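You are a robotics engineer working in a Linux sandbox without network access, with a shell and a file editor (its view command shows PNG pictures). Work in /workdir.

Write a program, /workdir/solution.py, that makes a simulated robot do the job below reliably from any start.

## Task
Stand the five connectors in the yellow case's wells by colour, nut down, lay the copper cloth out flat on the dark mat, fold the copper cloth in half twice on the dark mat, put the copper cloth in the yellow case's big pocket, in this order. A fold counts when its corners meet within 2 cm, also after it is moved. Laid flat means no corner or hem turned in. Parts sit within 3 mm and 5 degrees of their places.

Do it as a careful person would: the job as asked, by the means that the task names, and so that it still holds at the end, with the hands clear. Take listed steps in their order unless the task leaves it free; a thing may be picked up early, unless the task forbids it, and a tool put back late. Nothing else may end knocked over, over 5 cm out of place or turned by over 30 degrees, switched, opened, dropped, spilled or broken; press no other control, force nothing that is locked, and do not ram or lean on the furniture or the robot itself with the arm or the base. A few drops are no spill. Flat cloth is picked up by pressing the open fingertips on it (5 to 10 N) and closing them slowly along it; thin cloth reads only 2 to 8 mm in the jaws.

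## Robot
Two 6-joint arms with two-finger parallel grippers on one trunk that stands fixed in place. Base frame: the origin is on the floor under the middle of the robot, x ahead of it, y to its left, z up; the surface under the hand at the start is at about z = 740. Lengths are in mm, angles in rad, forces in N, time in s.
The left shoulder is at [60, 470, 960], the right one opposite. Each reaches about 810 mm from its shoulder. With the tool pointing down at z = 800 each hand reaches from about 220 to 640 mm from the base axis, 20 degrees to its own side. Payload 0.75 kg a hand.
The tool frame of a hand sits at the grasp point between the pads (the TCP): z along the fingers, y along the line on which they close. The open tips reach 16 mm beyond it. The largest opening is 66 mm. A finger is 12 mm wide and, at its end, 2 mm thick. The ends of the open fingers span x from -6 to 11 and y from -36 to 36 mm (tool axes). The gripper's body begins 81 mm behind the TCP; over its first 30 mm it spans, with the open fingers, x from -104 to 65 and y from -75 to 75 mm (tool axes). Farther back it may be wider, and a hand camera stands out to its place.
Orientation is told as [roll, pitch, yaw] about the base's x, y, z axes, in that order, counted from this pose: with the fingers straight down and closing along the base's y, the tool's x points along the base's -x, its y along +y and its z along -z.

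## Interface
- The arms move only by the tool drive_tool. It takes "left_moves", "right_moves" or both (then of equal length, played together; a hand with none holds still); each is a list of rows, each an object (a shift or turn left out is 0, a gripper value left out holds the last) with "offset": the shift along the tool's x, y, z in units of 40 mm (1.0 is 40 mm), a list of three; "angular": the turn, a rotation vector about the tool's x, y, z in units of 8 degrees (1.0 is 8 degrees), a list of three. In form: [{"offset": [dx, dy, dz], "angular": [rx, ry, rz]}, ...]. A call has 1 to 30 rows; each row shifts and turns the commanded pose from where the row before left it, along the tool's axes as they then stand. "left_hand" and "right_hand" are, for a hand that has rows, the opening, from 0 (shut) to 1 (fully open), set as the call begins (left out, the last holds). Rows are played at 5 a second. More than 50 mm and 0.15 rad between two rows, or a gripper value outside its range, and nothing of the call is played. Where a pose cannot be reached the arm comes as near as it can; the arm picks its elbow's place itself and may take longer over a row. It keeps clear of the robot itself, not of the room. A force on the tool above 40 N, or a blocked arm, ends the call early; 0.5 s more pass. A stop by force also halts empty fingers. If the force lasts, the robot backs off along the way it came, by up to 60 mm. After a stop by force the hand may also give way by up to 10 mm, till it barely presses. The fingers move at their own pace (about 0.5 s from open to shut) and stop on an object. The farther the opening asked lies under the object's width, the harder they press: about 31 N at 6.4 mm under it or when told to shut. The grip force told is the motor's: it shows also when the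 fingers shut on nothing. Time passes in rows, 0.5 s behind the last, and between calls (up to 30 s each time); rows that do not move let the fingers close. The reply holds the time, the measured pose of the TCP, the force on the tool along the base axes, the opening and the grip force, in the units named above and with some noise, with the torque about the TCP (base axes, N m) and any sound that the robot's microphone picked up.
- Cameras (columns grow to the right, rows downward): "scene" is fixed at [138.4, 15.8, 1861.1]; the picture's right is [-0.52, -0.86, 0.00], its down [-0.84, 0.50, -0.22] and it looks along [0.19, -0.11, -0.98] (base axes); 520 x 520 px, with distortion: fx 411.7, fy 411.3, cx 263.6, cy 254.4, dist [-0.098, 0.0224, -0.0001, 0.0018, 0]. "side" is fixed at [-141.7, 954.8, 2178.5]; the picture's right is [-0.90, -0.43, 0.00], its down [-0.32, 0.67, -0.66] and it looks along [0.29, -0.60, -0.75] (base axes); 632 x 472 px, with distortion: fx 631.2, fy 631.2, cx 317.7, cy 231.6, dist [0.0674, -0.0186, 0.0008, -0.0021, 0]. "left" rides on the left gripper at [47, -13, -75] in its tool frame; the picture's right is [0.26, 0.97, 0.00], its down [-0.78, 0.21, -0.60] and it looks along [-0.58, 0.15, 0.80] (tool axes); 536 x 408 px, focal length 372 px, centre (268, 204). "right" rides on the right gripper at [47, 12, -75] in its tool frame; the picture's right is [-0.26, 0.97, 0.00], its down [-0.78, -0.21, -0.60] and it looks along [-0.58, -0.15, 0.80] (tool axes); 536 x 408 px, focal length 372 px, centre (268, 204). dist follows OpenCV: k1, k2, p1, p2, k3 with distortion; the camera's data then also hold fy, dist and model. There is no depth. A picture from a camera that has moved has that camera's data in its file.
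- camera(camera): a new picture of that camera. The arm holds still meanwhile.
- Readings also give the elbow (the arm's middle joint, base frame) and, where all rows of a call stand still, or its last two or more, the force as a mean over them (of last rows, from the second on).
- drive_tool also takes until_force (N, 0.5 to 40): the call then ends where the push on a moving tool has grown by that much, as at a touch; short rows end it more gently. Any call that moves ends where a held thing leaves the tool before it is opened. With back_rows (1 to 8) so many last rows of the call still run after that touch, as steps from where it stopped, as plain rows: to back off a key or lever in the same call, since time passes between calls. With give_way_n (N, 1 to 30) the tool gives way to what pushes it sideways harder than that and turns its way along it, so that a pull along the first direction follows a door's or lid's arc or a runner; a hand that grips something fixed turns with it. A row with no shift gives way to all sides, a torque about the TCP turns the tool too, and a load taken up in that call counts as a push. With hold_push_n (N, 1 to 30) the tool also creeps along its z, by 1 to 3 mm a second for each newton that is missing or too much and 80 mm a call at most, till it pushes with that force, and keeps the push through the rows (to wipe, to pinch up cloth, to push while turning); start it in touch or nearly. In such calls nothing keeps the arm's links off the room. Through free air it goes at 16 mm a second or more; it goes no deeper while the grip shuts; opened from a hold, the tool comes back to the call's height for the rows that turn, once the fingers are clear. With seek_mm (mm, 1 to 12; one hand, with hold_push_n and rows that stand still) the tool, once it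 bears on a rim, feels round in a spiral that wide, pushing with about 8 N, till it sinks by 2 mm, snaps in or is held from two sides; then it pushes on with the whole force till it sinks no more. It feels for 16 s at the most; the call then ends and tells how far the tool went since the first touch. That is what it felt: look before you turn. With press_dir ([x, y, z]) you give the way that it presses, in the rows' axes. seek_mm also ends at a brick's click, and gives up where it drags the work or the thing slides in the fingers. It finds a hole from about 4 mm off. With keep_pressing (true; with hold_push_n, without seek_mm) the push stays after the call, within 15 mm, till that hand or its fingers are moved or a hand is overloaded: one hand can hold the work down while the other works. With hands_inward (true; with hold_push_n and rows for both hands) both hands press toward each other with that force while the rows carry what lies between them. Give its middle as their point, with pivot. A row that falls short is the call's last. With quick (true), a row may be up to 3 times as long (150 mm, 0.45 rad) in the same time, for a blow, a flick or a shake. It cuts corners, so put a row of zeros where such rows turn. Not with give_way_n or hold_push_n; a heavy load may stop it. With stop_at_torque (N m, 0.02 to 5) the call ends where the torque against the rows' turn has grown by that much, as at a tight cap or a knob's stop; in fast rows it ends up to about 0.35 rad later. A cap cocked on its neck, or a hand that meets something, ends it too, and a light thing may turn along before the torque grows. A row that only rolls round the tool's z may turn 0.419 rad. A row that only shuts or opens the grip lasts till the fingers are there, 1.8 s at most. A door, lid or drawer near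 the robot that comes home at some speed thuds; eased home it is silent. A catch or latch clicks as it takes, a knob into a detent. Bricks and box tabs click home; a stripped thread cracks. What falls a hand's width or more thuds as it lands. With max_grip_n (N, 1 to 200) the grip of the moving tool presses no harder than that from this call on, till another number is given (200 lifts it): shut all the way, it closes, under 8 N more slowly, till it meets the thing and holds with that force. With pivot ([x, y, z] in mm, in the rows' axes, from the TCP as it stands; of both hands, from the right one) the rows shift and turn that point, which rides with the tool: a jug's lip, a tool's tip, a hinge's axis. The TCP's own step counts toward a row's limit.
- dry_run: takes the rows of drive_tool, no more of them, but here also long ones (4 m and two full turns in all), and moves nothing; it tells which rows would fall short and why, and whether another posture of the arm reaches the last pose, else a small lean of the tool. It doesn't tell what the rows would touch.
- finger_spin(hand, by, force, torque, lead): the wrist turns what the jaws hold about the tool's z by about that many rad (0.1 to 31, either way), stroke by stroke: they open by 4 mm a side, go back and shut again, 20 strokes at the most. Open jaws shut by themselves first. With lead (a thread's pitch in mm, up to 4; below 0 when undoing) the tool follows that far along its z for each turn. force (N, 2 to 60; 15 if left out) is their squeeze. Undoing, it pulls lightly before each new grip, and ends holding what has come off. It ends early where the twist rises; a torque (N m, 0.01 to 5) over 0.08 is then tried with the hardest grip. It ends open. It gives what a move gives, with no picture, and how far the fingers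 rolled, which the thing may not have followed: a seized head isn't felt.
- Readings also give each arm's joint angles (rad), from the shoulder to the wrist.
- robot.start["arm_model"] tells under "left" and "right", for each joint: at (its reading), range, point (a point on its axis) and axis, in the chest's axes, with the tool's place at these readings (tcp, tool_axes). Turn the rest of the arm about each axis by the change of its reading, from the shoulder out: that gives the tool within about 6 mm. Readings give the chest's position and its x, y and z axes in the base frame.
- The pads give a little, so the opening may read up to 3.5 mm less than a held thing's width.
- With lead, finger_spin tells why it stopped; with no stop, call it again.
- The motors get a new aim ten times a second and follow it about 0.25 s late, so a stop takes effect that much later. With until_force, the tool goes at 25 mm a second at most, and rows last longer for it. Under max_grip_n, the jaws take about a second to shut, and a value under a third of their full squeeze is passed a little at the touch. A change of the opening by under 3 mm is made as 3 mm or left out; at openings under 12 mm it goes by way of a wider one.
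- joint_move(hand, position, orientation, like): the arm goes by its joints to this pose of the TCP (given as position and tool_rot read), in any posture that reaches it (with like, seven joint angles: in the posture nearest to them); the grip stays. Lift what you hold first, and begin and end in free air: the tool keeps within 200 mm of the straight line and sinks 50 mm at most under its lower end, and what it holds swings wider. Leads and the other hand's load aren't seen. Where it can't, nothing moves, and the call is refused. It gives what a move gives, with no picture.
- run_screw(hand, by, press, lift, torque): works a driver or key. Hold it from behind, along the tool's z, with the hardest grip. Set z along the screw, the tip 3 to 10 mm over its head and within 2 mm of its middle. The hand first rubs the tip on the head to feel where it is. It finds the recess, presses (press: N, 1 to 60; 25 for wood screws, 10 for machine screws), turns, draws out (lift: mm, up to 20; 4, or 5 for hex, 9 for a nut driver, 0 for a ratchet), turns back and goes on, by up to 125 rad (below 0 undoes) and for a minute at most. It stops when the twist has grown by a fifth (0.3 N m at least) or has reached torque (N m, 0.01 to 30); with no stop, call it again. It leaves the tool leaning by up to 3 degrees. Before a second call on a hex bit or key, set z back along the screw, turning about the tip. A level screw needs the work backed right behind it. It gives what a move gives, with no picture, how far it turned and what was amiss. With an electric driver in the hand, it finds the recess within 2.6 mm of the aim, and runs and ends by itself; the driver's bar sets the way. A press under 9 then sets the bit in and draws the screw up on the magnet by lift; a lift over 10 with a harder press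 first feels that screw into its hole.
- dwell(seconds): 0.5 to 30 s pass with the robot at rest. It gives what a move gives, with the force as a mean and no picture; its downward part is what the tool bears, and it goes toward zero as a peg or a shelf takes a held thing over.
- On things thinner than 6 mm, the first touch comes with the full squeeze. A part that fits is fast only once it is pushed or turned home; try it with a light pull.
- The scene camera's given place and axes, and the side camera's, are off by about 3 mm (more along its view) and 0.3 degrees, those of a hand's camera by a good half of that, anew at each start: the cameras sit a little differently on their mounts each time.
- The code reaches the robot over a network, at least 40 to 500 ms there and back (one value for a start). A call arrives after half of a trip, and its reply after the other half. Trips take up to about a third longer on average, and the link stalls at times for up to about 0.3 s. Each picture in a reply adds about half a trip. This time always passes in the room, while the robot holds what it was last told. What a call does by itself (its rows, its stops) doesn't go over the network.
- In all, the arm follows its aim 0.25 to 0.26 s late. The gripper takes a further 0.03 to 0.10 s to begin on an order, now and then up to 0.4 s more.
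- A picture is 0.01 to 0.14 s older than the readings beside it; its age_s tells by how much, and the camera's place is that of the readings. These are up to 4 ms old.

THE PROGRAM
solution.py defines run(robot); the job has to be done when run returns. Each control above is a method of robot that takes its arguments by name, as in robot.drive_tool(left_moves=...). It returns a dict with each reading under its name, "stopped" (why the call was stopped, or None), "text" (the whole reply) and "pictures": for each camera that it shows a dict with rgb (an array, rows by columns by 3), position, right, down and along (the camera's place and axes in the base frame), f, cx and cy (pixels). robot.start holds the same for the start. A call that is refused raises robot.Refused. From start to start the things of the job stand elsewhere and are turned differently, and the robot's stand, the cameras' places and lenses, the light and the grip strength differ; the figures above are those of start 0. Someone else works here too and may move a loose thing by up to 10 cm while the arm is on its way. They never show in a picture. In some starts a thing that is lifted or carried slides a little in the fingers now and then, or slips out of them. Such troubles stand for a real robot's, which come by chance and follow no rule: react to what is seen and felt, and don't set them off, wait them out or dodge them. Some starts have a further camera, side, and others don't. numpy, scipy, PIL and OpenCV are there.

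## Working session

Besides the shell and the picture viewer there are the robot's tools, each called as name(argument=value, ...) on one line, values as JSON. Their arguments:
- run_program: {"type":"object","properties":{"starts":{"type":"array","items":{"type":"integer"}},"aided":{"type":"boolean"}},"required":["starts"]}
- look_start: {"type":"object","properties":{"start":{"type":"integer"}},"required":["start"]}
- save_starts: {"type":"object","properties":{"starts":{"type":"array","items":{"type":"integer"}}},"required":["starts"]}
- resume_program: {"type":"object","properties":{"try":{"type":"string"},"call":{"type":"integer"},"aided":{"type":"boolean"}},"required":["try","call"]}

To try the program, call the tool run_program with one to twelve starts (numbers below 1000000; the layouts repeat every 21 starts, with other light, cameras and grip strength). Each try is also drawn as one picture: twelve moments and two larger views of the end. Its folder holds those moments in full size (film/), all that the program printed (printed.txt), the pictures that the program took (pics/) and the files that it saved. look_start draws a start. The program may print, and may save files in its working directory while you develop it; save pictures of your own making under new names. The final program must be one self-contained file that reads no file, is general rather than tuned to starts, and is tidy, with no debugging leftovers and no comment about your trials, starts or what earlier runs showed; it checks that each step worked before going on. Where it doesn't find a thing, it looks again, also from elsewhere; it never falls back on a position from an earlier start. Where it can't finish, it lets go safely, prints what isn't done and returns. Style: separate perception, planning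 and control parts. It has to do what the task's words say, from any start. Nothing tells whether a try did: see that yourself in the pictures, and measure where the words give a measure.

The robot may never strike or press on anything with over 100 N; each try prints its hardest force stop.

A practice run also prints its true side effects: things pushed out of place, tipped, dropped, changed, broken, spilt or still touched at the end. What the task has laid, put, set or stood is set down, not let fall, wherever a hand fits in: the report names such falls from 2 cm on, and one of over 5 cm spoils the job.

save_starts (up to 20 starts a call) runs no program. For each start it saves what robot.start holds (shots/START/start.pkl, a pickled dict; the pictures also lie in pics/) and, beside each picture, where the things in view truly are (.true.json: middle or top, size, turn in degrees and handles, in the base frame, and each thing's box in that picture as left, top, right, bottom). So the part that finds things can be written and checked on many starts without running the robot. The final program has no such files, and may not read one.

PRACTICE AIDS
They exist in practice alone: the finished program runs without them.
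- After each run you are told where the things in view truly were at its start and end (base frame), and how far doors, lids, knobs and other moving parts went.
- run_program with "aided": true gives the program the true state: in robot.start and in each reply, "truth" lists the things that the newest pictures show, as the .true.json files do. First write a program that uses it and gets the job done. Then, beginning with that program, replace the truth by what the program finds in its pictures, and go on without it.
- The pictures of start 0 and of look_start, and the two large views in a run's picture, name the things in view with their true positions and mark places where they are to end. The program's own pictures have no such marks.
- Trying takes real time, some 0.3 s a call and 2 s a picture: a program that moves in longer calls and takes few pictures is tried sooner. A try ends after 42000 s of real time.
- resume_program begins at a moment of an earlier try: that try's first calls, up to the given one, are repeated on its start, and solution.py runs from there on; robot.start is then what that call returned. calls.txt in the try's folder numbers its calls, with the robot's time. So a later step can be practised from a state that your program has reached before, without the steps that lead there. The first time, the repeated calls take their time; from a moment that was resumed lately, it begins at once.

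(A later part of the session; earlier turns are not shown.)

```bash
cd /workdir; cat src/35_cloth.py src/40_planning.py
```

```text
# ======================================================================================
# Perception: the cloth
# ======================================================================================

TABLE = Plan((150, -660), (740, 640), 1.5)
SEEN_WIDER = 5.0


class Tip:
    """A pointed place on the cloth's outline.

    flaw is how far it is from a square corner, rise how high it stands over the table.
    """

    def __init__(self, xy, outward, flaw=0.0, rise=0.0):
        self.xy, self.outward, self.flaw, self.rise = np.asarray(xy, float), unit(outward), flaw, rise

    def shifted(self, by):
        return Tip(self.xy + by, self.outward, self.flaw, self.rise)

    def inside(self, depth):
        return self.shifted(-depth * self.outward)

    def flat(self):
        """The tip as it would lie if it were not raised."""
        return Tip(self.xy + min(self.rise ** 2 / 40, self.rise) * self.outward, self.outward, self.flaw)


def copper_map(view, grid, z):
    """Where on a grid of points at that height the picture shows copper cloth."""
    pixels = view.project(at_height(grid, z))
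    chroma = view.sample(view.chroma, pixels)
    redness = chroma[..., 0] - 0.45 * chroma[..., 1]
    seen = view.shows(pixels, none_of(DARK, RED, YELLOW))
    slate = ndimage.maximum_filter(view.labels == SLATE, 7)
    mask = seen & (redness > np.where(view.pick(slate, pixels, False), 0.14, 0.17))
    return cv2.morphologyEx(mask.astype(np.uint8), cv2.MORPH_OPEN, np.ones((3, 3)))


class Shape:
    """The cloth's outline from above, as points STEP mm apart, anticlockwise."""

    STEP = 2.0

    def __init__(self, contour):
        if cv2.contourArea(contour.astype(np.float32), True) < 0:
            contour = contour[::-1]
        contour = ndimage.gaussian_filter1d(contour, 1.2, axis=0, mode="wrap")
        closed = np.vstack([contour, contour[:1]])
        run = np.r_[0, np.cumsum(norm(np.diff(closed, axis=0)))]
        stations = np.arange(0, run[-1], self.STEP)
        self.points = np.stack([np.interp(stations, run, closed[:, k]) for k in (0, 1)], 1)
        moments = cv2.moments(self.points.astype(np.float32))
        self.share = moments["m00"] / CLOTH_SIDE ** 2
        self.middle = np.array([moments["m10"], moments["m01"]]) / moments["m00"]

    @staticmethod
    def seen_in(view):
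        """The largest patch of cloth on the table, or None."""
        contours, _ = cv2.findContours(copper_map(view, TABLE.xy, MAT_Z + 2), cv2.RETR_EXTERNAL, cv2.CHAIN_APPROX_NONE)
        largest = max(contours, key=cv2.contourArea, default=None)
        if largest is None or cv2.contourArea(largest) * TABLE.cell ** 2 < 0.05 * CLOTH_SIDE ** 2:
            return None
        return Shape(TABLE.to_xy(largest[:, 0]))

    def stretch(self, index, first, last):
        """The points from first to last mm along the outline from a point."""
        steps = np.arange(round(first / self.STEP), round(last / self.STEP) + 1)
        return self.points[(index + steps) % len(self.points)]

    def tip_at(self, index, leg=40):
        legs = [self.stretch(index, -leg, -8)[::-1], self.stretch(index, 8, leg)]
        ways = [unit(part[-4:].mean(0) - part[:4].mean(0)) for part in legs]
        bends = [np.abs((part - part.mean(0)) @ left_of(along)).max() for part, along in zip(legs, ways)]
        angle = wrap(heading(ways[0]) - heading(ways[1]) - np.pi) + np.pi
        normals = left_of(np.array(ways))
        point = self.points[index]
        offsets = [(part.mean(0) - point) @ normal for part, normal in zip(legs, normals)]
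        blunt = norm(np.linalg.lstsq(normals, offsets, rcond=0.1)[0])
        flaw = sum(bends) + max(0.0, blunt - 3) + 20 * abs(angle - np.pi / 2)
        outward = unit(point - self.stretch(index, -24, 24).mean(0))
        return Tip(point + 2.5 * outward, outward, flaw)

    def tips(self):
        """All pointed places, the most like a corner first."""
        before, after = (np.roll(self.points, k, 0) for k in (8, -8))
        bulge = ((self.points - before) * -left_of(unit(after - before))).sum(1)
        peaks = (bulge == ndimage.maximum_filter1d(bulge, 15, mode="wrap")) & (bulge > 4)
        return sorted((self.tip_at(index) for index in np.flatnonzero(peaks)), key=lambda tip: tip.flaw)

    def farthest(self, direction):
        return self.tip_at(int((self.points @ direction).argmax()))

    def core(self):
        """A place deep inside it, toward the near left."""
        places = Plan(self.points.min(0), self.points.max(0), 10.0).xy.reshape(-1, 2)
        return min(places, key=lambda xy: max(self.beyond(xy), -65) + 0.03 * (xy[0] - xy[1]))

    def box(self):
        """The corners of the tightest rectangle round it, anticlockwise."""
        corners = cv2.boxPoints(cv2.minAreaRect(self.points.astype(np.float32))).astype(float)
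        return corners[np.argsort(heading((corners - corners.mean(0)).T))]

    def corners(self):
        """The tips toward the rectangle's corners."""
        box = self.box()
        return [self.farthest(unit(box[k] - box[k - 1]) + unit(box[k] - box[k - 3])) for k in range(4)]

    def frame(self):
        """Where the outer lines of its four sides meet, anticlockwise from the near right."""
        box = self.box()
        normals, offsets = [], []
        for a, b in zip(np.roll(box, 1, 0), box):
            along = unit(b - a)
            run, depth = (self.points - a) @ along, (self.points - a) @ left_of(along)
            near = (depth < 45) & (np.abs(run / norm(b - a) - 0.5) < 0.38)
            run, depth, line = run[near], depth[near], np.zeros(2)
            for slack in (20, 10, 5, 3, 3) * int(near.sum() > 10):
                miss = depth - np.polyval(line, run)
                line = np.polyfit(run, depth, 1, w=1 / np.hypot(1, np.maximum(miss, -0.3 * miss) * 2 / slack))
            normals.append(left_of(along) - line[0] * along)
            offsets.append(normals[-1] @ a + line[1])
        return np.array([np.linalg.solve([normals[k], normals[k - 3]], [offsets[k], offsets[k - 3]]) for k in range(4)])

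    def beyond(self, xy):
        """How far a point lies outside the outline (below 0: inside)."""
        return -cv2.pointPolygonTest(self.points.astype(np.float32), (float(xy[0]), float(xy[1])), True)

    def dents(self, least):
        """Places where the outline falls short of its frame by more than that, the deepest first."""
        corners = self.frame()
        border = np.vstack([np.linspace(a, b, 40, endpoint=False) for a, b in zip(corners, np.roll(corners, -1, 0))])
        depths = np.array([self.beyond(xy) for xy in border])
        dents = []
        for k in np.argsort(-depths):
            if depths[k] > least and all(norm(border[k] - dent.xy) > 65 for dent in dents):
                inner = self.points[norm(self.points - border[k]) < depths[k] + 2].mean(0)
                dents.append(Tip(inner, border[k] - inner, flaw=depths[k]))
        return dents


def side_middles(corners):
    """The middles of a frame's sides with their ways outward: right, far, left, near."""
    middles = (corners + np.roll(corners, -1, 0)) / 2
    return [Tip(middles[k], middles[k] - middles[k - 2]) for k in range(4)]


def frame_tips(corners):
    """A frame's corners with their ways outward: near right, far right, far left, near left."""
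    return [Tip(corners[k], unit(corners[k] - corners[k - 1]) + unit(corners[k] - corners[k - 3])) for k in range(4)]


def side_lengths(corners):
    return norm(np.roll(corners, -1, 0) - corners)


def tip_near(view, tip, z, slack):
    """The tip as a hand's camera shows it from close by; None if it isn't within slack."""
    plan = Plan(tip.xy - 25 - slack, tip.xy + 25 + slack, 0.75)
    offsets = plan.xy[copper_map(view, plan.xy, z + tip.rise) > 0] - tip.xy
    along, across = offsets @ tip.outward, offsets @ left_of(tip.outward)
    near = (np.abs(across) < max(16, 0.7 * slack)) & (along > -10 - slack)
    if near.sum() < 40:
        return None
    reach = along[near] - 0.15 * np.abs(across[near])
    offset = offsets[near][reach > reach.max() - 0.8].mean(0)
    return tip.shifted(offset) if norm(offset) < slack else None


def tip_in_space(inner, outer, tip, z, slack):
    """The tip with its rise, from a view from over the cloth and one from over the tip."""
    first, second = (tip_near(view, Tip(tip.xy, tip.outward, tip.flaw), z, slack) for view in (inner, outer))
    if first is None or second is None:
        return second
    slopes = [(seen.xy - view.eye[:2]) / (view.eye[2] - z) for seen, view in ((first, inner), (second, outer))]
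    rise = np.clip((first.xy - second.xy) @ tip.outward / ((slopes[0] - slopes[1]) @ tip.outward), 0, 30)
    return Tip(second.xy - rise * slopes[1], tip.outward, tip.flaw, rise)


def hem_near(view, spot, z, slack=25):
    """The spot moved onto the hem as a hand's camera shows it; None if no hem is within slack."""
    runs, across = np.arange(-slack, slack, 0.5), np.arange(-22, 22.1, 2)
    grid = spot.xy + runs[None, :, None] * spot.outward + across[:, None, None] * left_of(spot.outward)
    ends = [runs[line > 0].max() for line in copper_map(view, grid, z) if line.any()]
    if len(ends) < 8 or np.median(ends) > slack - 2:
        return None
    return spot.shifted(np.median(ends) * spot.outward)


def lies_at(view, hem, z):
    """Whether cloth lies on the mat just inside that place of a hem."""
    runs, across = np.arange(4, 14, 0.5), np.arange(-12, 12.1, 1)
    grid = hem.xy - runs[None, :, None] * hem.outward + across[:, None, None] * left_of(hem.outward)
    return copper_map(view, grid, z).mean() > 0.5


def bluntness(view, corner, z):
    """By how much a corner of the flat cloth is cut off, as a hand's camera shows it."""
    plan = Plan(corner.xy - 60, corner.xy + 60, 0.75)
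    points = plan.xy[copper_map(view, plan.xy, z) > 0]
    if not len(points):
        return 60.0
    slant = 0.6
    right, ahead, left = ((points @ turned(corner.outward, angle)).max() for angle in (-slant, 0.0, slant))
    return ((right + left) / 2 / np.cos(slant) - ahead) / np.tan(slant)


def innermost_line(shade):
    """The thin dark line that crosses all rows of a grey picture nearest to its plain first columns.

    Gives its column in each row.
    """
    slopes = np.arange(-2, 3)
    curvatures = [ndimage.gaussian_filter(shade, 1.6, order=order) for order in ((2, 0), (1, 1), (0, 2))]
    gains = []
    for slope in slopes:
        a, b = unit((-slope, 1))
        ridge = a * a * curvatures[0] + 2 * a * b * curvatures[1] + b * b * curvatures[2]
        ridge = sum(np.roll(ridge, (k, k * slope), (0, 1)) for k in range(-int(7 * b), int(7 * b) + 1))
        grain = 1.48 * np.median(np.abs(ridge[:, :60])) + 1e-6
        strength = np.clip(ridge / grain - 1.7, -1, 1.2) * np.exp((200 - np.arange(shade.shape[1])) / 80)
        gains.append(strength - 0.25 * (abs(slope) != 1))
    total, steps = np.zeros(shade.shape[1]), []
    for gain in np.swapaxes(gains, 0, 1):
        options = gain + [ndimage.shift(total, slope, order=0, cval=-1e9) for slope in slopes]
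        total = options.max(0)
        steps.append(slopes[options.argmax(0)])
    columns = [int(total.argmax())]
    for step in steps[:0:-1]:
        columns.append(columns[-1] - step[columns[-1]])
    return columns[::-1]


class Stack:
    """The free corners of the folded cloth from close by: the top layer's, and those that show under it.

    spread is how far apart they lie, offset the way from the top one to the others.
    """

    def __init__(self, view, corner, z):
        across, along = np.arange(-50, 50.1, 0.5), np.arange(-115, 20, 0.5)
        grid = corner.xy + across[:, None, None] * left_of(corner.outward) + along[None, :, None] * corner.outward
        shade = view.sample(view.logs.mean(-1), view.project(at_height(grid, z + 6)))
        edge = grid[np.arange(len(grid)), innermost_line(shade)]
        reach = ndimage.gaussian_filter1d(edge @ corner.outward, 2)
        self.top = edge[reach > reach.max() - 0.7].mean(0)

        chroma = view.sample(cv2.GaussianBlur(view.chroma, (0, 0), 1), view.project(at_height(grid, z + 2)))
        alike = norm(chroma - np.median(chroma[:, :60], (0, 1))) < 0.4
        patches = ndimage.label(ndimage.binary_opening(alike, np.ones((3, 3))))[0]
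        cloth = grid[patches == np.bincount(patches[:, :60].ravel()).argmax()]
        lower = np.array([cloth[(cloth @ turned(corner.outward, angle)).argmax()] for angle in (-0.45, 0.45)])
        self.offset = lower.mean(0) - self.top
        self.spread = max(*norm(lower - self.top), norm(lower[0] - lower[1]))


# ======================================================================================
# Planning
# ======================================================================================

def finger_room(p, gap, posts):
    """The least distance from the fingers, which widen upward, to posts [x, y, top, radius]."""
    x, y, z = moved(np.linalg.inv(frame_of(p)), posts[:, :3]).T
    rise = np.maximum(TIP - z, 0)
    beside = np.maximum(np.abs(x) - 10 - 0.3 * rise, 0)
    behind = np.maximum(np.abs(y) - gap / 2 - 3 - 0.22 * rise, np.maximum(gap / 2 - np.abs(y), -5))
    room = np.where(beside > 0, np.hypot(beside, np.maximum(behind, 0)), behind) - posts[:, 3]
    return np.min(room[z < TIP + 3], initial=100.0)


def roomiest(arm, poses, gap, posts, dislike):
    """Of the poses that the arm has, also higher up, the one that leaves the fingers most room; or None."""
    for p in sorted(poses, key=lambda p: dislike(p) - min(finger_room(p, gap, posts), 16)):
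        if arm.takes(p) and arm.joints_for(raised(p, 90)) is not None:
            return p
    return None


def standing_grip(arm, connector, foot, gap, posts):
    """The pose that takes a standing connector from above. Near the robot's plate it leans inward."""
    bearing, z = arm.bearing(foot), foot[2] + connector.grip_height
    poses = []
    for yaw in bearing + np.arange(-100, 101, 5) * DEG:
        lean = min(0.0, most_lean_ahead(at_height(foot, z - TIP), yaw) - 0.03) / max(np.cos(yaw), 0.1)
        poses += [pose(foot, z, yaw, lean * way(yaw))] * int(lean > -0.35)
    return roomiest(arm, poses, gap, posts, lambda p: 2 * abs(p[3] - bearing) + 20 * norm(p[4:]))


def lying_grip(arm, connector, where, gap, posts, leans):
    """The pose that takes a lying connector across its body, leaning toward its nut by one of the leans."""
    middle, nutward = connector.middle(where), unit(-where[:2, 2])
    bearing = arm.bearing(middle)
    poses = []
    for way_round, lean, roll, aside in itertools.product((1, -1), leans, (0, -0.2, 0.2), range(-6, 7, 2)):
        if way_round * lean > -0.5:
            yaw = bearing + wrap(heading(way_round * nutward) - bearing)
            z = middle[2] - connector.radius + 2.5 + FINGER_HALF * abs(np.sin(lean)) + gap / 2 * abs(roll)
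            across = left_of(nutward)
            poses.append(by_tips(pose(middle[:2] + aside * across, z, yaw, lean * nutward + roll * across)))

    def dislike(p):
        off = moved(np.linalg.inv(frame_of(p)), middle)
        return abs(p[3] - bearing) + 0.3 * abs(off[1]) + 20 * abs(p[4:] @ left_of(nutward)) + 3 * abs(p[4:] @ nutward)

    return roomiest(arm, poses, gap, posts, dislike)


def holding_poses(arm, held, where, height=0.0):
    """Poses that bring a held thing into that frame, turned any way about the vertical through it at that height."""
    pivot = frame(np.eye(3), moved(where, height * UP))
    return [pose_of(pivot @ twist(np.r_[yaw * UP, 0, 0, 0]) @ np.linalg.inv(pivot) @ where @ np.linalg.inv(held),
                    arm.bearing(pivot[:2, 3])) for yaw in np.arange(0, 360, 5) * DEG]


def low_path(start, end, posts):
    """A way for a connector's foot, round the posts if that lets it stay lower. Gives its turning point and height."""
    def height(via):
        points = np.vstack([np.linspace(start, via, 30), np.linspace(via, end, 30)])
        near = norm(posts[:, None, :2] - points).min(1) < posts[:, 3] + 28
        return max(CASE_RIM_Z, posts[near, 2].max(initial=0.0)) + 18

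    vias = [(start + end) / 2] + [end + (-50, dy) for dy in (0, -30, 30)] + [end + (55, dy) for dy in (0, -60, 60)]
    via = min(vias, key=lambda via: height(via) + 0.03 * (norm(via - start) + norm(end - via)))
    return via, height(via)


def pinch_pose(arm, tip, z, depth, tilt=0.0, liked_lean=0.0):
    """Fingers that close on the tip's outward line, depth mm inside it, the outer one lower by tilt.

    Both fingertips have to bear, so the hand may only lean across that line, on which it then
    sets their lower edges. Where that is not enough to reach, the line is turned.
    """
    xy = tip.xy - depth * tip.outward
    bearing = arm.bearing(xy)
    swing = wrap(heading(tip.outward) + np.pi / 2 - bearing, np.pi)
    for share in np.arange(1, -0.01, -0.05):
        yaw = bearing + share * swing
        closing = left_of(way(yaw)) * np.sign(left_of(way(yaw)) @ tip.outward)
        for lean in sorted(np.arange(-0.36, 0.76, 0.03), key=lambda lean: abs(lean - liked_lean)):
            edge = FINGER_HALF * np.clip(lean / 0.1, -1, 1)
            p = by_tips(pose(xy + edge * way(yaw), z + edge * np.sin(lean), yaw, lean * way(yaw) - tilt * closing))
            if arm.takes(p) and arm.joints_for(raised(p, 55)) is not None:
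                return p
    return None


def ridge_pose(arm, spot, z, liked_lean):
    """Fingers that close across the spot's outward line, and so raise a ridge along it."""
    return pinch_pose(arm, Tip(spot.xy, left_of(spot.outward)), z, 0.0, liked_lean=liked_lean)


def pinch_cost(arm, tip):
    """How awkward the tip is for this arm, in rad of leaning and turning."""
    p = pinch_pose(arm, tip, MAT_Z, 11)
    if p is None:
        return np.inf
    return norm(p[4:]) + 2 * abs(way(p[3]) @ tip.outward)


def share_out(arms, tips):
    """Gives two tips to the hands. Returns how awkward that is, and which hand takes which."""
    spots = dict(zip(HANDS, sorted(tips, key=lambda tip: -tip.xy[1])))
    across = unit(spots["left"].xy - spots["right"].xy)[1]
    return sum(pinch_cost(arms[hand], spots[hand]) for hand in HANDS) + 1 - across, spots


def turns_over(spots, shape):
    """Whether cloth that is lifted by these tips and drawn toward the robot lands on its other face."""
    return left_of(spots["left"].xy - spots["right"].xy) @ (shape.middle - spots["right"].xy) > 0


def best_edge(arms, pairs, shape):
    """Of pairs of neighbouring corners, the one to lay the cloth by. Turning it over undoes curls."""
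    def cost(pair):
        awkward, spots = share_out(arms, pair)
        return 10 * awkward + pair[0].flaw + pair[1].flaw - 10 * turns_over(spots, shape)

    return share_out(arms, min(pairs, key=cost))[1]


def best_tip(arm, shape):
    """The tip of a heap that looks most like a free corner; None if the arm reaches none."""
    costs = {tip: tip.flaw + 8 * pinch_cost(arm, tip) + 0.1 * tip.xy.sum() for tip in shape.tips()[:6]}
    return min((tip for tip in costs if np.isfinite(costs[tip])), key=costs.get, default=None)


MOST_DENT = 13.0
# How blunt the corners may look, from the near right on: to need no smoothing, and to pass after it.
NEAT_CORNERS, FLAT_CORNERS = (9, 5, 5, 9), (9, 7, 7, 9)


def turned_in(corners, limits):
    """Where those corners are bent that are blunter than their limits."""
    return [Tip(tip.inside(tip.flaw + 4).xy, tip.outward, flaw=tip.flaw + 4)
            for tip, limit in zip(corners, limits) if tip.flaw > limit]


def cloth_place(mat):
    """Where the middle of the flat cloth should be: on the mat, and in good reach of both hands."""
    return np.array([np.clip(432, mat[0] - 32, mat[0] + 25), mat[1] + 19])


def strip_place(mat):
    """Where the middle of the first fold should be: on the mat, and with room for both hands side by side."""
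    return np.array([469.0, np.clip(-20, mat[1] - 34, mat[1] + 34)])


def hangs_over(shape, mat):
    """Whether the cloth reaches the bench's near edge, which runs just outside the mat."""
    return shape.points[:, 0].min() < mat[0] - MAT_HALF - 34


def is_square(shape):
    """Whether all of the cloth lies open, but for its corners."""
    corners = shape.frame()
    hems_whole = all(norm(corners - dent.xy).min() < 45 for dent in shape.dents(MOST_DENT))
    return shape.share > 0.94 and side_lengths(corners).min() > CLOTH_SIDE - 16 and hems_whole


def lies_ready(shape, mat):
    """Whether the open cloth lies on the mat, straight and in reach."""
    corners = shape.frame()
    askew = heading(corners[1] + corners[2] - corners[0] - corners[3])
    return (np.abs(unplaced(mat, corners)).max() < MAT_HALF + 2 and abs(askew) < 10 * DEG
            and norm(shape.middle - cloth_place(mat)) < 35 and corners[:, 0].min() > 240)


def measures(shape, length, width, slack):
    """Whether the cloth fills a rectangle with these sides along x and y. Layers that miss each other lengthen them."""
    corners = shape.frame()
    filled = shape.share * CLOTH_SIDE ** 2 / cv2.contourArea(corners.astype(np.float32))
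    excess = side_lengths(corners) - SEEN_WIDER - [length, width] * 2
    return filled > 0.88 and excess.min() > -32 and excess.max() < slack


def top_shift(stack):
    """How far to draw the packet's top corner: toward the robot, and away from the fold, which gives less."""
    return np.array([np.clip(stack.offset[0] + 2, -30, 0), np.clip(0.7 * (stack.offset[1] - 3), 0, 12)])


def pocket_entry(case):
    """The middle of the pocket's wall on the mat's side, pointing into the pocket."""
    inward = way(case[2] - np.pi / 2)
    return Tip(placed(case, POCKET_MIDDLE) - CASE_HALF[1] * inward, inward)


def packet_place(case):
    """Where the near end of the second fold should lie: in reach, and nearly in line with the pocket."""
    entry, y = pocket_entry(case).xy, -90.0
    return np.array([np.clip(entry[0] - CLOTH_SIDE / 4 - 0.35 * (y - entry[1]), 325, 390), y])


def beyond_pocket(shape, case):
    """How far the cloth reaches beyond the pocket's floor."""
    return (np.abs(unplaced(case, shape.points) - POCKET_MIDDLE) - POCKET_HALF).max()
```

```bash
cd /workdir; cat src/50_control.py src/60_survey.py; cat src/30_connectors.py
```

```text
# ======================================================================================
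# Control: the robot's calls, in true poses
# ======================================================================================

OUT_OF_REACH = "out of reach"


class Rig:
    """Moves the hands and takes pictures, with the arms' errors taken out."""

    MAX_ROWS = 30

    def __init__(self, robot):
        self.robot = robot
        self.readings = {key: value for key, value in robot.start.items() if key != "pictures"}
        chest = np.array(self.readings["chest position"])
        self.arms = {hand: Arm(self.readings["arm_model"][hand], chest) for hand in HANDS}
        self.aims = {hand: self.read_frame(hand) for hand in HANDS}
        self.fixed_cameras = [camera for camera in ("scene", "side") if camera in robot.start.get("pictures", {})]
        self.tones = {}
        self.scene_twist = np.zeros(6)

    def call(self, control, **arguments):
        try:
            reply = getattr(self.robot, control)(**arguments)
        except self.robot.Refused as refusal:
            raise Setback(f"a call was refused: {refusal}") from refusal
        self.readings.update({key: value for key, value in reply.items() if key != "pictures"})
        return reply

    def joints(self, hand):
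        return np.array(self.readings[hand + "_joint angles"])[Arm.JOINTS]

    def read_frame(self, hand):
        rotation = Rotation.from_euler("xyz", self.readings[hand + "_tool_rot"]).as_matrix()
        return frame(rotation @ FINGERS_DOWN, self.readings[hand + "_position"])

    def tool(self, hand):
        return self.arms[hand].correction(self.joints(hand)) @ self.read_frame(hand)

    def pose(self, hand):
        tool = self.tool(hand)
        return pose_of(tool, self.arms[hand].bearing(tool[:3, 3]) - self.joints(hand)[5] * self.arms[hand].roll_sign)

    def lag(self, hand):
        """The twist from where the hand was told to be to where it is."""
        return twist_of(np.linalg.inv(self.aims[hand]) @ self.read_frame(hand))

    def gap(self, hand):
        return self.readings[hand + "_finger_gap"]

    def look(self, camera):
        view = View(self.call("camera", camera=camera)["pictures"][camera], self.tones.get(camera))
        if camera in HANDS:
            view.joints, view.tool, view.gap = self.joints(camera), self.tool(camera), self.gap(camera)
            view.frame = self.arms[camera].true_camera(view.joints, view.read_frame)
        elif camera == "scene":
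            view.frame = view.read_frame @ twist(self.scene_twist)
        return view

    def rows(self, hand, poses, start, longest=1.0):
        """Rows that lead from the read frame start through the true poses."""
        arm, q, rows = self.arms[hand], self.joints(hand), []
        for p in poses:
            solved = arm.joints_for(p, 0.0)
            q = q if solved is None else solved
            goal = np.linalg.inv(arm.correction(q)) @ frame_of(p)
            step = np.linalg.inv(start) @ goal
            shift, rotvec = step[:3, 3], rotvec_of(step[:3, :3])
            shift = shift * min(1.0, longest * 49 / max(norm(shift), 1e-9))
            rotvec = rotvec * min(1.0, longest * 0.148 / max(norm(rotvec), 1e-9))
            rows.append(np.r_[rotvec, shift])
            start = start @ twist(rows[-1])
        return rows

    @staticmethod
    def moves(rows):
        return {hand + "_moves": [{"offset": (s[3:] / 40).tolist(), "angular": (s[:3] / (8 * DEG)).tolist()}
                                  for s in steps] for hand, steps in rows.items()}

    def drive(self, rows, gaps=None, **options):
        """Plays rows (hand: list of twists in the tool's axes). Gives why it stopped, or None."""
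        count = len(next(iter(rows.values())))
        for first in range(0, count, self.MAX_ROWS):
            part = {hand: steps[first:first + self.MAX_ROWS] for hand, steps in rows.items()}
            arguments = self.moves(part)
            if first == 0:
                arguments.update({hand + "_hand": float(gap / FULL_GAP) for hand, gap in (gaps or {}).items()})
            reply = self.call("drive_tool", **arguments, **options)
            stopped = reply["stopped"] or (OUT_OF_REACH if OUT_OF_REACH in reply["text"] else None)
            for hand, steps in part.items():
                for step in steps:
                    self.aims[hand] = self.aims[hand] @ twist(step)
                if stopped or norm(self.lag(hand)[3:]) > 45:
                    self.aims[hand] = self.read_frame(hand)
                elif "hold_push_n" in options:
                    self.aims[hand] = self.aims[hand] @ frame(np.eye(3), self.lag(hand)[5] * UP)
            if stopped:
                return stopped
        return None

    def glide(self, paths, pace=35.0, gaps=None, rest=0, heed=0.2, **options):
        """Leads the hands through their poses (hand: list of poses), pace mm a row.

        heed: the share of the joints' present lag that the way makes up for.
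        """
        paths = {hand: [self.pose(hand), *path] for hand, path in paths.items()}
        legs = {hand: list(zip(path, path[1:])) for hand, path in paths.items()}
        poses = {hand: [] for hand in paths}
        for leg in zip(*legs.values()):
            count = max(max(norm(b[:3] - a[:3]) / pace, norm(b[3:] - a[3:]) / min(0.125, pace / 150))
                        for a, b in leg)
            count = max(1, int(np.ceil(count - 0.2)))
            for hand, (a, b) in zip(paths, leg):
                poses[hand] += [a + (b - a) * (k + 1) / count for k in range(count)]
        for hand in paths:
            self.aims[hand] = self.aims[hand] @ twist(heed * self.lag(hand))
        rows = {hand: self.rows(hand, poses[hand], self.aims[hand]) + [np.zeros(6)] * rest
                for hand in paths}
        return self.drive(rows, gaps, **options)

    def settle(self, goals, **options):
        """A short step to the goals (hand: pose) that makes up for the joints' present lag."""
        stopped = self.glide({hand: [goal] for hand, goal in goals.items()}, pace=5, heed=0.75, **options)
        if stopped and stopped != OUT_OF_REACH:
            raise Setback("the way is blocked")

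    def descend(self, goals, heights, offset=raised, **options):
        """Comes down on the goals step by step. The joints keep turning one way, so their lag is steady."""
        for height in heights:
            self.settle({hand: offset(goal, height) for hand, goal in goals.items()}, **options)

    def slide(self, hand, start, finish, push):
        """Moves the pressing hand from one pose to the other, and makes up for what friction holds back."""
        for _ in range(3):
            frames = [frame_of(p) for p in np.linspace(start, finish, int(norm(finish[:2] - start[:2]) / 10) + 2)]
            self.drive({hand: steps_through(frames)}, hold_push_n=push)
            start = np.r_[self.pose(hand)[:2], finish[2:]]
            if norm(finish[:2] - start[:2]) < 3:
                break

    def still(self, hands, count, gaps=None, **options):
        return self.drive({hand: [np.zeros(6)] * count for hand in hands}, gaps, **options)


# ======================================================================================
# The job
# ======================================================================================

PARK = {"left": pose((170, 690), 1020, 0.6), "right": pose((170, -690), 1020, -0.6)}
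OUTLOOK = {"left": pose((260, 220), 1120, -0.4), "right": pose((260, -300), 1120, 0.2)}

# Places from which the hands look at the landmarks: offset, height, yaw, lean (degrees).
SURVEY_VIEWS = {
    "right": [("case", (-170, 0), 1030, 0, (0, 0)), ("case", (-120, 0), 880, 0, (0, 0)),
              ("case", (-100, 60), 900, -55, (0, 0)), ("case", (-60, -20), 960, 10, (-22, 0)),
              ("case", (-110, -70), 900, 65, (0, 0)), ("mat", (-130, -200), 1000, 45, (0, 0)),
              ("mat", (-110, -60), 900, 130, (10, 15)), ("mat", (-60, -70), 940, 55, (12, 16)),
              ("mat", (60, -120), 890, -40, (20, 15))],
    "left": [("mat", (-160, 140), 1030, -40, (0, 0)), ("mat", (-100, 200), 900, 0, (0, 0)),
             ("mat", (60, 170), 870, 5, (22, -12)), ("mat", (-60, 50), 950, -80, (10, -20)),
             ("mat", (-120, -30), 890, -90, (12, -30)), ("mat", (-110, 130), 890, -140, (0, 0)),
             ("mat", (-130, 150), 880, 100, (0, 0))],
}


class Job:
    """What all steps share: the robot, where the mat and the case are, and how the hands hold the cloth."""

    def __init__(self, robot):
        self.rig = Rig(robot)
        self.mat = self.case = None
        self.touch = np.array([2.0, 2.0])
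        self.held = {}

    def clock(self):
        return self.rig.readings["clock"]

    def report(self, text):
        print(f"{self.clock():5.0f} s: {text}")

    def park(self, *hands):
        """Takes the hands up and out of the fixed cameras' way."""
        rig = self.rig
        paths = {}
        for hand in hands:
            now = rig.pose(hand)
            if norm(now[:3] - PARK[hand][:3]) > 40:
                clear = now if now[2] > 900 else rig.arms[hand].reaching(now[:2], 890, now[3], now[4:])
                paths[hand] = [clear, PARK[hand]]
        if paths and rig.glide(paths, pace=45):
            for hand in [*paths] * 2:
                rig.glide({hand: [PARK[hand]]}, pace=30)

    def overviews(self, free=HANDS):
        """Pictures of the bench from one place after another, with the free hands out of the way."""
        self.park(*free)
        for camera in self.rig.fixed_cameras:
            yield self.rig.look(camera)
        for hand in free:
            self.rig.glide({hand: [OUTLOOK[hand]]}, pace=45, rest=1)
            view = self.rig.look(hand)
            self.park(hand)
            yield view

    def first_seen(self, find, what, free=HANDS):
        for view in self.overviews(free):
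            found = find(view)
            if found is not None:
                return found
        raise Setback(f"the {what} is not to be seen")

    def find_landmarks(self):
        """Finds the mat and the case again, in case they have been moved."""
        scene = next(self.overviews())
        for name, place in (("mat", find_mat(scene)), ("case", find_case(scene))):
            if place is not None and norm(place[:2] - getattr(self, name)[:2]) > 4:
                setattr(self, name, place)

    def learn_tone(self, camera, view):
        """Takes a camera's colour cast from its first good view of the mat."""
        tone = None if camera in self.rig.tones else view.tone_on(self.mat)
        if tone:
            self.rig.tones[camera] = tone
            view.set_tone(tone)

    def survey(self):
        """Finds the mat and the case, and measures each arm's errors against them."""
        rig = self.rig
        self.mat = self.first_seen(find_mat, "mat")
        scene = rig.look("scene")
        self.learn_tone("scene", scene)
        self.case = self.first_seen(find_case, "case")
        survey = Survey(rig.arms, self.mat, self.case)
        survey.add("scene", scene, 0.9 * DEG)
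        for hand in HANDS:
            doubt = 9 * DEG
            for landmark, offset, z, yaw, lean in SURVEY_VIEWS[hand]:
                goal = pose(getattr(survey, landmark)[:2] + offset, z, yaw * DEG, np.array(lean) * DEG)
                if rig.arms[hand].joints_for(goal) is None:
                    continue
                rig.glide({hand: [goal]}, pace=45, rest=1)
                view = rig.look(hand)
                self.learn_tone(hand, view)
                if survey.add(hand, view, doubt):
                    survey.solve()
                    doubt = 2.7 * DEG
            self.park(hand)
        self.mat, self.case, rig.scene_twist = survey.mat, survey.case, survey.scene_twist


# ======================================================================================
# Perception: the connectors
# ======================================================================================

ANY = none_of()
NUT = [(0, 10), (18, 10)]


class Connector:
    """A connector's shape, in a frame with its origin under the nut and z along it.

    body and cap are stacks of circles (height, radius): the coloured part and the metal end.
    """

    # How far a fit may turn and shift it, in its own axes. Lying, its x points up.
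    STANDING = np.array([1e-4, 1e-4, 1e-4, 10, 10, 1e-2])
    SEATED = np.array([0.01, 0.01, 1e-4, 0.7, 0.7, 10])
    HELD = np.array([1e-4, 1e-4, 1e-4, 0.1, 1.0, 1.0])
    SLIPPED = np.array([0.008, 0.015, 1e-4, 1.0, 1.0, 3])
    LYING = np.array([0.3, 0.06, 1e-4, 1.0, 10, 10])

    def __init__(self, name, body, cap, grip_height, side_height):
        self.name, self.label = name, COLOUR[name]
        self.body, self.cap = np.array(body, float), cap
        self.grip_height, self.side_height = grip_height, side_height
        self.length = max(height for height, _ in body + cap)
        self.radius = self.body[:, 1].max()

    @staticmethod
    def upright(where):
        return where[2, 2] > 0.9

    def middle(self, where):
        return moved(where, self.side_height * UP)

    def lying(self, spot, angle):
        """Its frame when it lies with its middle over that spot of the floor."""
        axis = at_height(way(angle), 0.0)
        return frame(np.c_[UP, np.cross(axis, UP), axis], spot + self.radius * UP - self.side_height * axis)

    def posts(self, where):
        """The room it takes, as rows of [x, y, top, radius]."""
        if self.upright(where):
            return [[*moved(where, self.length * UP), self.radius]]
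        heights = np.linspace(8, self.length - 8, 4)
        return [[*moved(where, height * UP) + self.radius * UP, self.radius] for height in heights]

    @staticmethod
    def silhouette(view, where, circles, count):
        """Points round a stack as the camera sees it, their ways outward and along, and its hull."""
        ring = way(np.arange(40) * np.pi / 20).T
        points = np.vstack([at_height(ring * radius, height) for height, radius in circles])
        pixels = view.project(moved(where, points)).astype(np.float32)
        hull = cv2.convexHull(pixels, returnPoints=False)[:, 0]
        closed = np.r_[hull, hull[0]]
        steps = np.diff(pixels[closed], axis=0)
        run = np.r_[0, np.cumsum(norm(steps))]
        stations = (np.arange(count) + 0.5) / count * run[-1]
        rim = np.stack([np.interp(stations, run, points[closed, k]) for k in range(3)], 1)
        normals = -left_of(unit(steps[np.searchsorted(run, stations) - 1]))
        to_own = view.frame[:3, :2].T @ where[:3, :3]
        return rim, normals @ to_own, left_of(normals) @ to_own, pixels[hull]

    def outline(self, view, where):
        """The edges that show in this view, in the connector's own frame."""
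        other = none_of(self.label)
        if self.label != WHITE:
            body, nut = (any_of(self.label), other), (other, other)
        elif self.upright(where):
            body = nut = (any_of(WHITE, SLATE), ANY)
        else:
            body = nut = (ANY, other)
        stacks = [(self.body, 60, *body)]
        stacks += [(self.cap, 40, other, ANY)] if self.cap else []
        stacks += [] if self.upright(where) else [(NUT, 40, *nut)]
        stacks.sort(key=lambda stack: norm(moved(where, np.mean(stack[0], 0)[0] * UP) - view.eye))
        parts, nearer = [], []
        for circles, count, inside, outside in stacks:
            *edges, hull = self.silhouette(view, where, circles, count)
            pixels = view.project(moved(where, edges[0]))
            free = [all(cv2.pointPolygonTest(other, tuple(p), True) < -2 for other in nearer) for p in pixels]
            parts.append(Outline(*edges, inside, outside)[np.array(free)])
            nearer.append(hull)
        return sum(parts[1:], parts[0])

    def fit(self, view, where, spread, reaches=(5, 3)):
        """Fits the connector's frame to the picture. Gives it and the share of edges that agree."""
        pivot = frame(np.eye(3), self.side_height * UP)
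        outline = self.outline(view, where)

        def place(x):
            return where @ pivot @ twist(x) @ np.linalg.inv(pivot)

        fit = fit_outline(view, lambda x: (outline.moved(place(x)), view.frame), np.zeros(6),
                          spread, reaches)
        if not fit or not self.filled(view, place(fit[0])):
            return where, 0.0
        where = place(fit[0])
        return where, self.outline(view, where).moved(where).agreeing(view).mean()

    def filled(self, view, where):
        """Whether the inside of its body's picture shows its colour."""
        rim = self.silhouette(view, where, self.body, 24)[0]
        inner = rim.mean(0) + np.linspace(0.2, 0.85, 5)[:, None, None] * (rim - rim.mean(0))
        pixels = view.project(moved(where, inner))
        own = view.shows(pixels, any_of(self.label)).mean()
        fitting = view.shows(pixels, any_of(self.label, WHITE, SLATE, DARK)).mean()
        return own > (0.02 if self.cap else 0.35) and fitting > 0.75

    def held(self, view, expected):
        """Its frame in the tool's: the expected one, unless the picture shows that it has slipped."""
        before = view.tool @ expected
        kept, kept_share = self.fit(view, before, self.HELD)
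        slides = np.arange(-12, 6.1, 0.5)[:, None] * UP
        best, best_share = before, 0.0
        for tilt in np.arange(-15, 16, 3) * DEG:
            pivot = frame(np.eye(3), (self.grip_height - 8) * UP)
            where = before @ pivot @ twist(np.r_[0, tilt, 0, 0, 0, 0]) @ np.linalg.inv(pivot)
            shares = self.outline(view, where).moved(where).shares(view, slides, 0.6)
            shares = shares - 0.004 * norm(slides) - 0.5 * abs(tilt)
            if shares.max() > best_share:
                best, best_share = frame(np.eye(3), slides[shares.argmax()]) @ where, shares.max()
        where, share = self.fit(view, best, self.SLIPPED)
        if share < max(0.6, kept_share + 0.2):
            where = kept if kept_share > 0.5 else before
        return np.linalg.inv(view.tool) @ where

    def patches(self, view, case):
        """Pixels in the middle of patches of this colour and about this width, those off the case first."""
        closing = np.ones((7, 7) if self.label == WHITE else (3, 3))
        mask = cv2.morphologyEx((view.labels == self.label).astype(np.uint8), cv2.MORPH_CLOSE, closing)
        depth = cv2.distanceTransform(np.pad(mask, 1), cv2.DIST_L2, 5)[1:-1, 1:-1]
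        rows, columns = np.nonzero((depth == ndimage.maximum_filter(depth, 15)) & (depth > 1.3))
        pixels = np.c_[columns, rows]
        places = view.on_plane(pixels, CASE_RIM_Z)
        widths = depth[rows, columns] * ((places - view.eye) @ view.frame[:3, 2]) / view.focal[0]
        least = 0.55 if self.label == WHITE else 0.12
        fitting = (widths > least * self.radius) & (widths < 1.8 * self.radius) & BENCH.holds(places)
        on_case, kept = (np.abs(unplaced(case, places)) < CASE_HALF).all(1), []
        for k in sorted(np.flatnonzero(fitting), key=lambda k: (on_case[k] and self.label == ORANGE, -widths[k])):
            if all(norm(places[k] - places[other]) > 15 for other in kept):
                kept.append(k)
        return pixels[kept[:8]]

    def guesses(self, view, pixel, mat, case):
        """Frames in which it could stand or lie behind that pixel, each with its search's reach."""
        height = self.body[:, 0].mean() if self.label == GREEN else self.side_height
        for level in (TABLE_Z, RING_Z):
            for above in (height, self.radius):
                xy = view.on_plane(pixel, level + above)[:2]
                floor = support_z(xy, mat, case)
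                if abs(floor - level) > 10 or norm(unplaced(case, xy) - (-110, 0)) > 420:
                    continue
                if above == height:
                    yield frame(np.eye(3), at_height(xy, floor)), 21
                    continue
                for angle in np.arange(0, 360, 12) * DEG:
                    yield self.lying(at_height(xy, floor), angle), 6 if self.cap else 12

    def find(self, view, mat, case, last_seen=None):
        """Its frame, standing or lying about, and the share of its edges that show; or None."""
        starts = [] if last_seen is None else [last_seen]
        for pixel in self.patches(view, case):
            tried = {True: [], False: []}
            for where, reach in self.guesses(view, pixel, mat, case):
                shift, share = self.outline(view, where).moved(where).best_shift(view, reach, 1.5)
                tried[self.upright(where)].append((share, frame(np.eye(3), shift) @ where))
            for guesses in tried.values():
                starts += [where for share, where in sorted(guesses, key=lambda guess: -guess[0])[:3] if share > 0.35]
        found = [self.fit(view, where, self.STANDING if self.upright(where) else self.LYING) for where in starts]
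        well = at_height(placed(case, WELLS[self.name]), RING_Z)
        found = [fit for fit in found if not (self.upright(fit[0]) and norm(fit[0][:3, 3] - well) < 30)]
        best = max(found, key=lambda fit: fit[1], default=(None, 0))
        return best if best[1] > 0.55 else None

    def in_well(self, view, well):
        """Its frame if it stands on the floor of the well at that place, else None."""
        where, share = self.fit(view, frame(np.eye(3), at_height(well, WELL_FLOOR_Z)), self.SEATED, (6, 4, 3))
        return where if share > 0.38 and abs(where[2, 3] - WELL_FLOOR_Z) < 4 else None


SLEEVE, PLUG_END = [(27.2, 10), (46, 10), (47, 9)], [(47, 8), (56.5, 8)]
CONNECTORS = {c.name: c for c in (
    Connector("white", [(30, 16), (56.6, 16)], [], 50, 44),
    Connector("blue", SLEEVE, PLUG_END, 48, 37),
    Connector("orange", SLEEVE, PLUG_END, 48, 37),
    Connector("red", SLEEVE, PLUG_END, 48, 37),
    Connector("green", [(18.7, 8.5), (40, 8.4), (76, 6), (79, 5.2), (80, 4)], [], 48, 35))}
```

```bash
cd /workdir/dev; cat build.py c7.py c8.py e60.py; ls -t | head -40; ls ../runs | tail -12
```

```text
import sys,glob,pickle,base64,zlib
# build.py a.py,b.py [run call]...
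src=''.join(open(f).read() for f in sorted(glob.glob('/workdir/src/*.py')))
if len(sys.argv)>1:
    st={}
    for run,c in zip(sys.argv[2::2],sys.argv[3::2]):
        st[run,int(c)]=base64.b64encode(zlib.compress(pickle.load(open(f'/workdir/runs/{run}/log.pkl','rb'))['check'][int(c)])).decode()
    src+=open('/workdir/dev/harness.py').read()+f'\nSTATES={st!r}\n'+''.join(open(f).read() for f in sys.argv[1].split(','))
compile(src,'solution.py','exec')
open('/workdir/solution.py','w').write(src)

def I(a): return str(np.rint(a).astype(int).tolist()).replace(' ','')
def F1(a): return str(np.round(np.asarray(a,float),1).tolist()).replace(' ','')
def _fmt(a):
    if isinstance(a,Tip): return 'Tip(%s,%d,f%.0f)'%(I(a.xy),heading(a.outward)/DEG,a.flaw)
    if isinstance(a,Connector): return a.name
    if isinstance(a,dict): return '{'+' '.join(k[0]+':'+_fmt(v) for k,v in a.items())+'}'
    if isinstance(a,(Shape,list)) or callable(a): return ''
    if isinstance(a,np.ndarray): return I(a)
    return '%.2f'%a if isinstance(a,float) else str(a)
SUM=[]; LIMIT=[1e9]
class TimeUp(Exception): pass
def _wrap(cls,name,after=None,short=None,before=None):
    f=getattr(cls,name)
    def g(self,*a,**k):
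        if short:
            if self.rig.readings['clock']>LIMIT[0]: raise TimeUp
            print('[%d] %s t=%d'%(NCALL[0],name.upper(),self.rig.readings['clock']),*[_fmt(x) for x in a]); SUM.append(short+(a[0].name[0] if a and isinstance(a[0],Connector) else ''))
        if before: before(self,*a,**k)
        try: r=f(self,*a,**k)
        except Setback as e:
            if short and not hasattr(e,'told'): print('   [%d] SETBACK'%NCALL[0],e); SUM.append('!'); e.told=1
            raise
        if after: after(self,r,*a,**k)
        return r
    g.__name__=name
    setattr(cls,name,g)
def corners_now(job):
    t=cloth_truth(job)
    return np.array(t['own_corners'],float) if t else None
def meet(c,strip):
    D=norm(c[:,None]-c[None]); return np.sort(D,1)[:,1].max() if strip else D.max()
def _shape(self,shape):
    t=cloth_truth(self.job); F=shape.frame()
    c=np.array(t['own_corners']) if t else np.zeros((4,3))
    print('[%d] SHAPE %.3f/%s'%(NCALL[0],shape.share,t and t['lies_open']),'true',I(c))
    last=[s for s in ['x']+SUM if s[0] in 'DSLBFWGx'][-1].replace('Dt','Ft')
    if shape.share>.68 or last[0] in 'FW': print('      frame',I(F),I(side_lengths(F)),[_fmt(d) for d in shape.dents(8)])
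    SUM.append('%d'%(100*t['lies_open']) if t else '?')
    if last[0] in 'FW' and t:
        m=meet(c,t['lies_open']>.4); print('      MEET %.0f'%m,'beyond %.0f'%beyond_pocket(shape,self.job.case) if last=='W' else ''); SUM.append('(%.0f)'%m)
def _touch(self,r,poses,gap,push):
    print('   [%d] touch %d'%(NCALL[0],gap),*['%s miss%s at%s yaw %.0f lean %.0f'%(h[0],I((self.rig.pose(h)-p)[:3]),I(self.tips(h)[:2]),p[3]/DEG,norm(p[4:])/DEG) for h,p in poses.items()])
def _shut(self,r,hands,push,*a,**k):
    c=''
    if isinstance(self,Spreading):
        self.rig.look(list(hands)[0]); c=corners_now(self.job)
    print('   [%d] gaps'%NCALL[0],[self.rig.gap(h) for h in hands],'at',[I(self.tips(h)-(0,0,744))+I(self.rig.pose(h)[4:]/DEG) for h in hands],'' if c is None or len(c)==0 else I(c))
def _take(self,r,*a,**k): print('   took',_fmt(r))
def _loc(self,r,spots,poses): print('   located',*['%s%s rise %.0f'%(h[0],I(r[h].xy-spots[h].xy),r[h].rise) for h in r])
def _hems(self,r,hems,*a,**k): c=corners_now(self.job); print('   [%d] hems'%NCALL[0],*[h[0]+I(r[h].xy-hems[h].xy) for h in r],'' if c is None else I(c))
def _prerel(self,poses,*a,**k):
    if isinstance(self,Folding):
        self.rig.look('left' if 'left' in poses else 'scene'); c=corners_now(self.job); print('   [%d] low'%NCALL[0],[I(self.tips(h)-(0,0,744)) for h in poses],'' if c is None else I(c))
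_slide=Rig.slide
def slide(self,hand,start,finish,push):
    a=self.pose(hand)-start; _slide(self,hand,start,finish,push); print('   [%d] slid'%NCALL[0],hand[0],I(finish[:2]),'miss',I(a[:3]),I((self.pose(hand)-finish)[:3]))
Rig.slide=slide
_wrap(Handling,'locate',_loc); _wrap(Folding,'find_hems',_hems); pass
_wrap(Handling,'shape',_shape); _wrap(Handling,'touch_down',_touch); _wrap(Handling,'shut',_shut); _wrap(Handling,'take',_take)
for n,s in (('open_out','O'),('lay_again','A'),('lay_by_near_edge','An'),('turn_over','At'),('draw_out','D'),('lay_triangle','S'),('lay_by_edge','L'),('smooth','B'),('fetch','G')): _wrap(Spreading,n,short=s)
for n,s in (('halve','F1'),('quarter','F2'),('square_up','FQ'),('stow','W')): _wrap(Folding,n,short=s)

def true_conn(job,c):
    for t in job.rig.readings.get('truth') or []:
        if t['name'].startswith(c.name): return t
def _round(self,r,*a): print('   [%d] loose'%NCALL[0],{k:(I(w[:3,3]),'up' if w[2,2]>.9 else int(heading(-w[:2,2])/DEG),round(float(s),2)) for k,(w,s) in self.loose.items()},'seated',sorted(self.seated))
def _picked(self,r,c,gap,plan): p=self.rig.pose('right'); print('   [%d] picked'%NCALL[0],I(p[:3]),I(p[3:]/DEG),'gap',self.rig.gap('right'),'held',F1(self.held[:3,3]))
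def _aim(self,r,c): print('   [%d] aim held'%NCALL[0],F1(self.held[:3,3]),I(self.held[:2,2]/DEG),'case',F1(self.job.case[:2]),'depth %.0f'%self.depth())
def _line(self,r,c,yaw): print('   [%d] mouth'%NCALL[0],F1((self.rig.pose('right')-r)[:3]),'yaw',int(yaw/DEG))
def _press(self,r): print('   [%d] pressed depth %.1f'%(NCALL[0],self.depth())); SUM.extend(['p']*(not r))
def _carried(self,r,c,goal): print('   [%d] carried, low %.0f'%(NCALL[0],self.lowest(c,self.rig.pose('right'))))
def _seat(self,r,c): t=true_conn(self.job,c); print('   truth',t and (t['centre'],t.get('foot_top_z')),'well',I(self.well(c)))
_wrap(Seating,'look_round',_round); _wrap(Seating,'pick_up',_picked); _wrap(Seating,'aim',_aim); _wrap(Seating,'line_up',_line); _wrap(Seating,'press_home',_press); _wrap(Seating,'carry',_carried)
_wrap(Seating,'seat',_seat,short='s'); _wrap(Seating,'stand_up',short='u'); _wrap(Seating,'set_down',short='d')
_lies=lies_at
def lies_at(view,hem,z):
    r=_lies(view,hem,z); c=corners_now(JOB[0]); print('   [%d] lifted'%NCALL[0],I(moved(view.tool,TIP*UP)-(0,0,744)),'TOP ONLY' if r else 'lower held','' if c is None else I(c)); SUM.extend(['t']*int(r)); return r
_carry=Handling.carry
def carry(self,stations,**k):
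    _carry(self,stations,**k)
    if isinstance(self,Folding) and k.get('rest')==3:
        self.rig.look('scene'); c=corners_now(self.job); print('   [%d] hanging'%NCALL[0],[I(self.tips(h)-(0,0,744)) for h in stations[0]],'' if c is None else I(c))
Handling.carry=carry

_carry2=Handling.carry
def carry(self,stations,**k):
    if isinstance(self,Folding) and SUM[-1] in('FQ','W') and len(stations)>3:
        n=3 if SUM[-1]=='FQ' else len(stations)-2
        _carry2(self,stations[:n],**k); self.rig.look('scene'); c=corners_now(self.job); print('   [%d] towing'%NCALL[0],I(self.tips('right')-(0,0,744)),'' if c is None else I(c)); _carry2(self,stations[n:],**k)
    else: _carry2(self,stations,**k)
ORDER=[[0,1,2,3]]
def _order(self,shape):
    c=corners_now(self.job)
    if c is None: return
    m=c.mean(0); ORDER[0]=[int(np.argmax((c[:,:2]-m[:2])@d)) for d in ((-1,-1),(1,-1),(1,1),(-1,1))]; print('   order',ORDER[0])
_wrap(Folding,'halve',before=_order)
def REL(job):
    c=corners_now(job)
    if c is None: return ''
    c=c[ORDER[0]]; return ' '.join(I(c[k]-c[0]) for k in (1,2,3))+' bottom '+I(c[0])+' 3d %.0f'%meet(c,0)
def _stack(self,r,shape):
    print('   [%d] STACK %.1f'%(NCALL[0],r),'offset',I(self.stack.offset),'top',I(self.stack.top),REL(self.job)); SUM.append('e%.0f'%r)
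def _above(self,tips,z=MAT_Z):
    for h,v in self.look_along({h:Tip(t.xy,-t.outward) for h,t in tips.items()},-35).items(): print('   [%d] ABOVE'%NCALL[0],h,F1(tips[h].xy),F1(tips[h].outward*100))
def _prestack(self,shape):
    if support_z(shape.middle,self.job.mat,self.job.case)==MAT_Z: _above(self,{'left':frame_tips(shape.frame())[3]})
_wrap(Folding,'look_at_stack',_stack,before=_prestack)
_wrap(Folding,'draw_top',short='Dt')
_bl=bluntness
def bluntness(view,corner,z):
    r=_bl(view,corner,z); c=corners_now(JOB[0]); t=''
    if c is not None:
        k=norm(c[:,:2]-corner.xy).argmin(); d=np.sort(norm(c-c[k]))[1:3]; t='short %.0f z %.0f sides %s'%((corner.xy-c[k,:2])@corner.outward,c[k,2]-743,I(d))
    print('   [%d] BLUNT %.1f'%(NCALL[0],r),I(corner.xy),t); return r
def _fold(self,r,fold,run,tilt): print('   [%d] FOLDGRIP'%NCALL[0],'run %d tilt %.2f'%(run,tilt),'held' if r else 'MISSED',I(fold.xy),REL(self.job)); SUM.append('g%.0f'%self.rig.gap('right') if r else 'm')
_wrap(Folding,'take_fold',_fold)

_strip=Folding.look_at_strip
def look_at_strip(self,shape):
    t=frame_tips(shape.frame()); _above(self,{'left':t[3],'right':t[0]}); r=_strip(self,shape); c=corners_now(self.job); SUM.append('e%.0f'%r)
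    if c is None: return r
    c=c[ORDER[0]]; print('   [%d] STRIP %.1f'%(NCALL[0],r),'L',I(c[3]-c[2]),'R',I(c[0]-c[1]))
    return meet(c,1)-5 if BY_TRUTH[0] else r
BY_TRUTH=[False]
Folding.look_at_strip=look_at_strip

_lbe=Spreading.lay_by_edge
def lay_by_edge(self):
    print('   [%d] FACE'%NCALL[0],self.held['left'].face,self.rig.gap('left'),self.rig.gap('right')); _lbe(self)
Spreading.lay_by_edge=lay_by_edge
def experiment(job):
    LIMIT[0]=640; BY_TRUTH[0]=True
    v=int(abs(job.rig.readings['right_position'][1])*10)%2
    Spreading.BACK_TILT=(1.1,1.4)[v]
    SUM.append('V%d'%v)
    try:
        job.survey(); print('mat',job.mat,'case',job.case)
        SUM.append('END%d'%len(Packing(job).run()))
    except TimeUp: SUM.append('TIME')
    finally: builtins.print(*SUM,'t%d'%job.rig.readings['clock'])
t94.py
t92.py
c8.py
e60.py
t93.py
ed.py
src_v1
t82.py
c7.py
t91.py
t90.py
t89.py
e53.py
e52.py
e51.py
t88.py
e50.py
c9.py
t87.py
t86.py
t85.py
t84.py
t83.py
t81.py
t80.py
t79.py
t78.py
t77.py
t76.py
t75.py
t74.py
t73.py
t72.py
t67.py
e46.py
t71.py
t70.py
t69.py
t68.py
t65.py
071_start156
071_start157
071_start158
071_start159
071_start160
071_start161
071_start162
071_start163
071_start164
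071_start165
071_start166
071_start167
```

```bash
cd /workdir/runs; ls 065* | head -30; for s in 133 135 138 141; do echo == $s; head -45 065*/*$s*/printed.txt | cut -c1-150; done
```

```text
065_start132:
calls.txt
film.png
printed.txt
solution.py

065_start133:
calls.txt
film.png
printed.txt
solution.py

065_start134:
calls.txt
film.png
printed.txt
solution.py

065_start135:
calls.txt
film.png
printed.txt
solution.py

065_start136:
calls.txt
film.png
printed.txt
solution.py

== 133
== 135
== 138
== 141head: cannot open '065*/*133*/printed.txt' for reading: No such file or directory
head: cannot open '065*/*135*/printed.txt' for reading: No such file or directory
head: cannot open '065*/*138*/printed.txt' for reading: No such file or directory
head: cannot open '065*/*141*/printed.txt' for reading: No such file or directory
```

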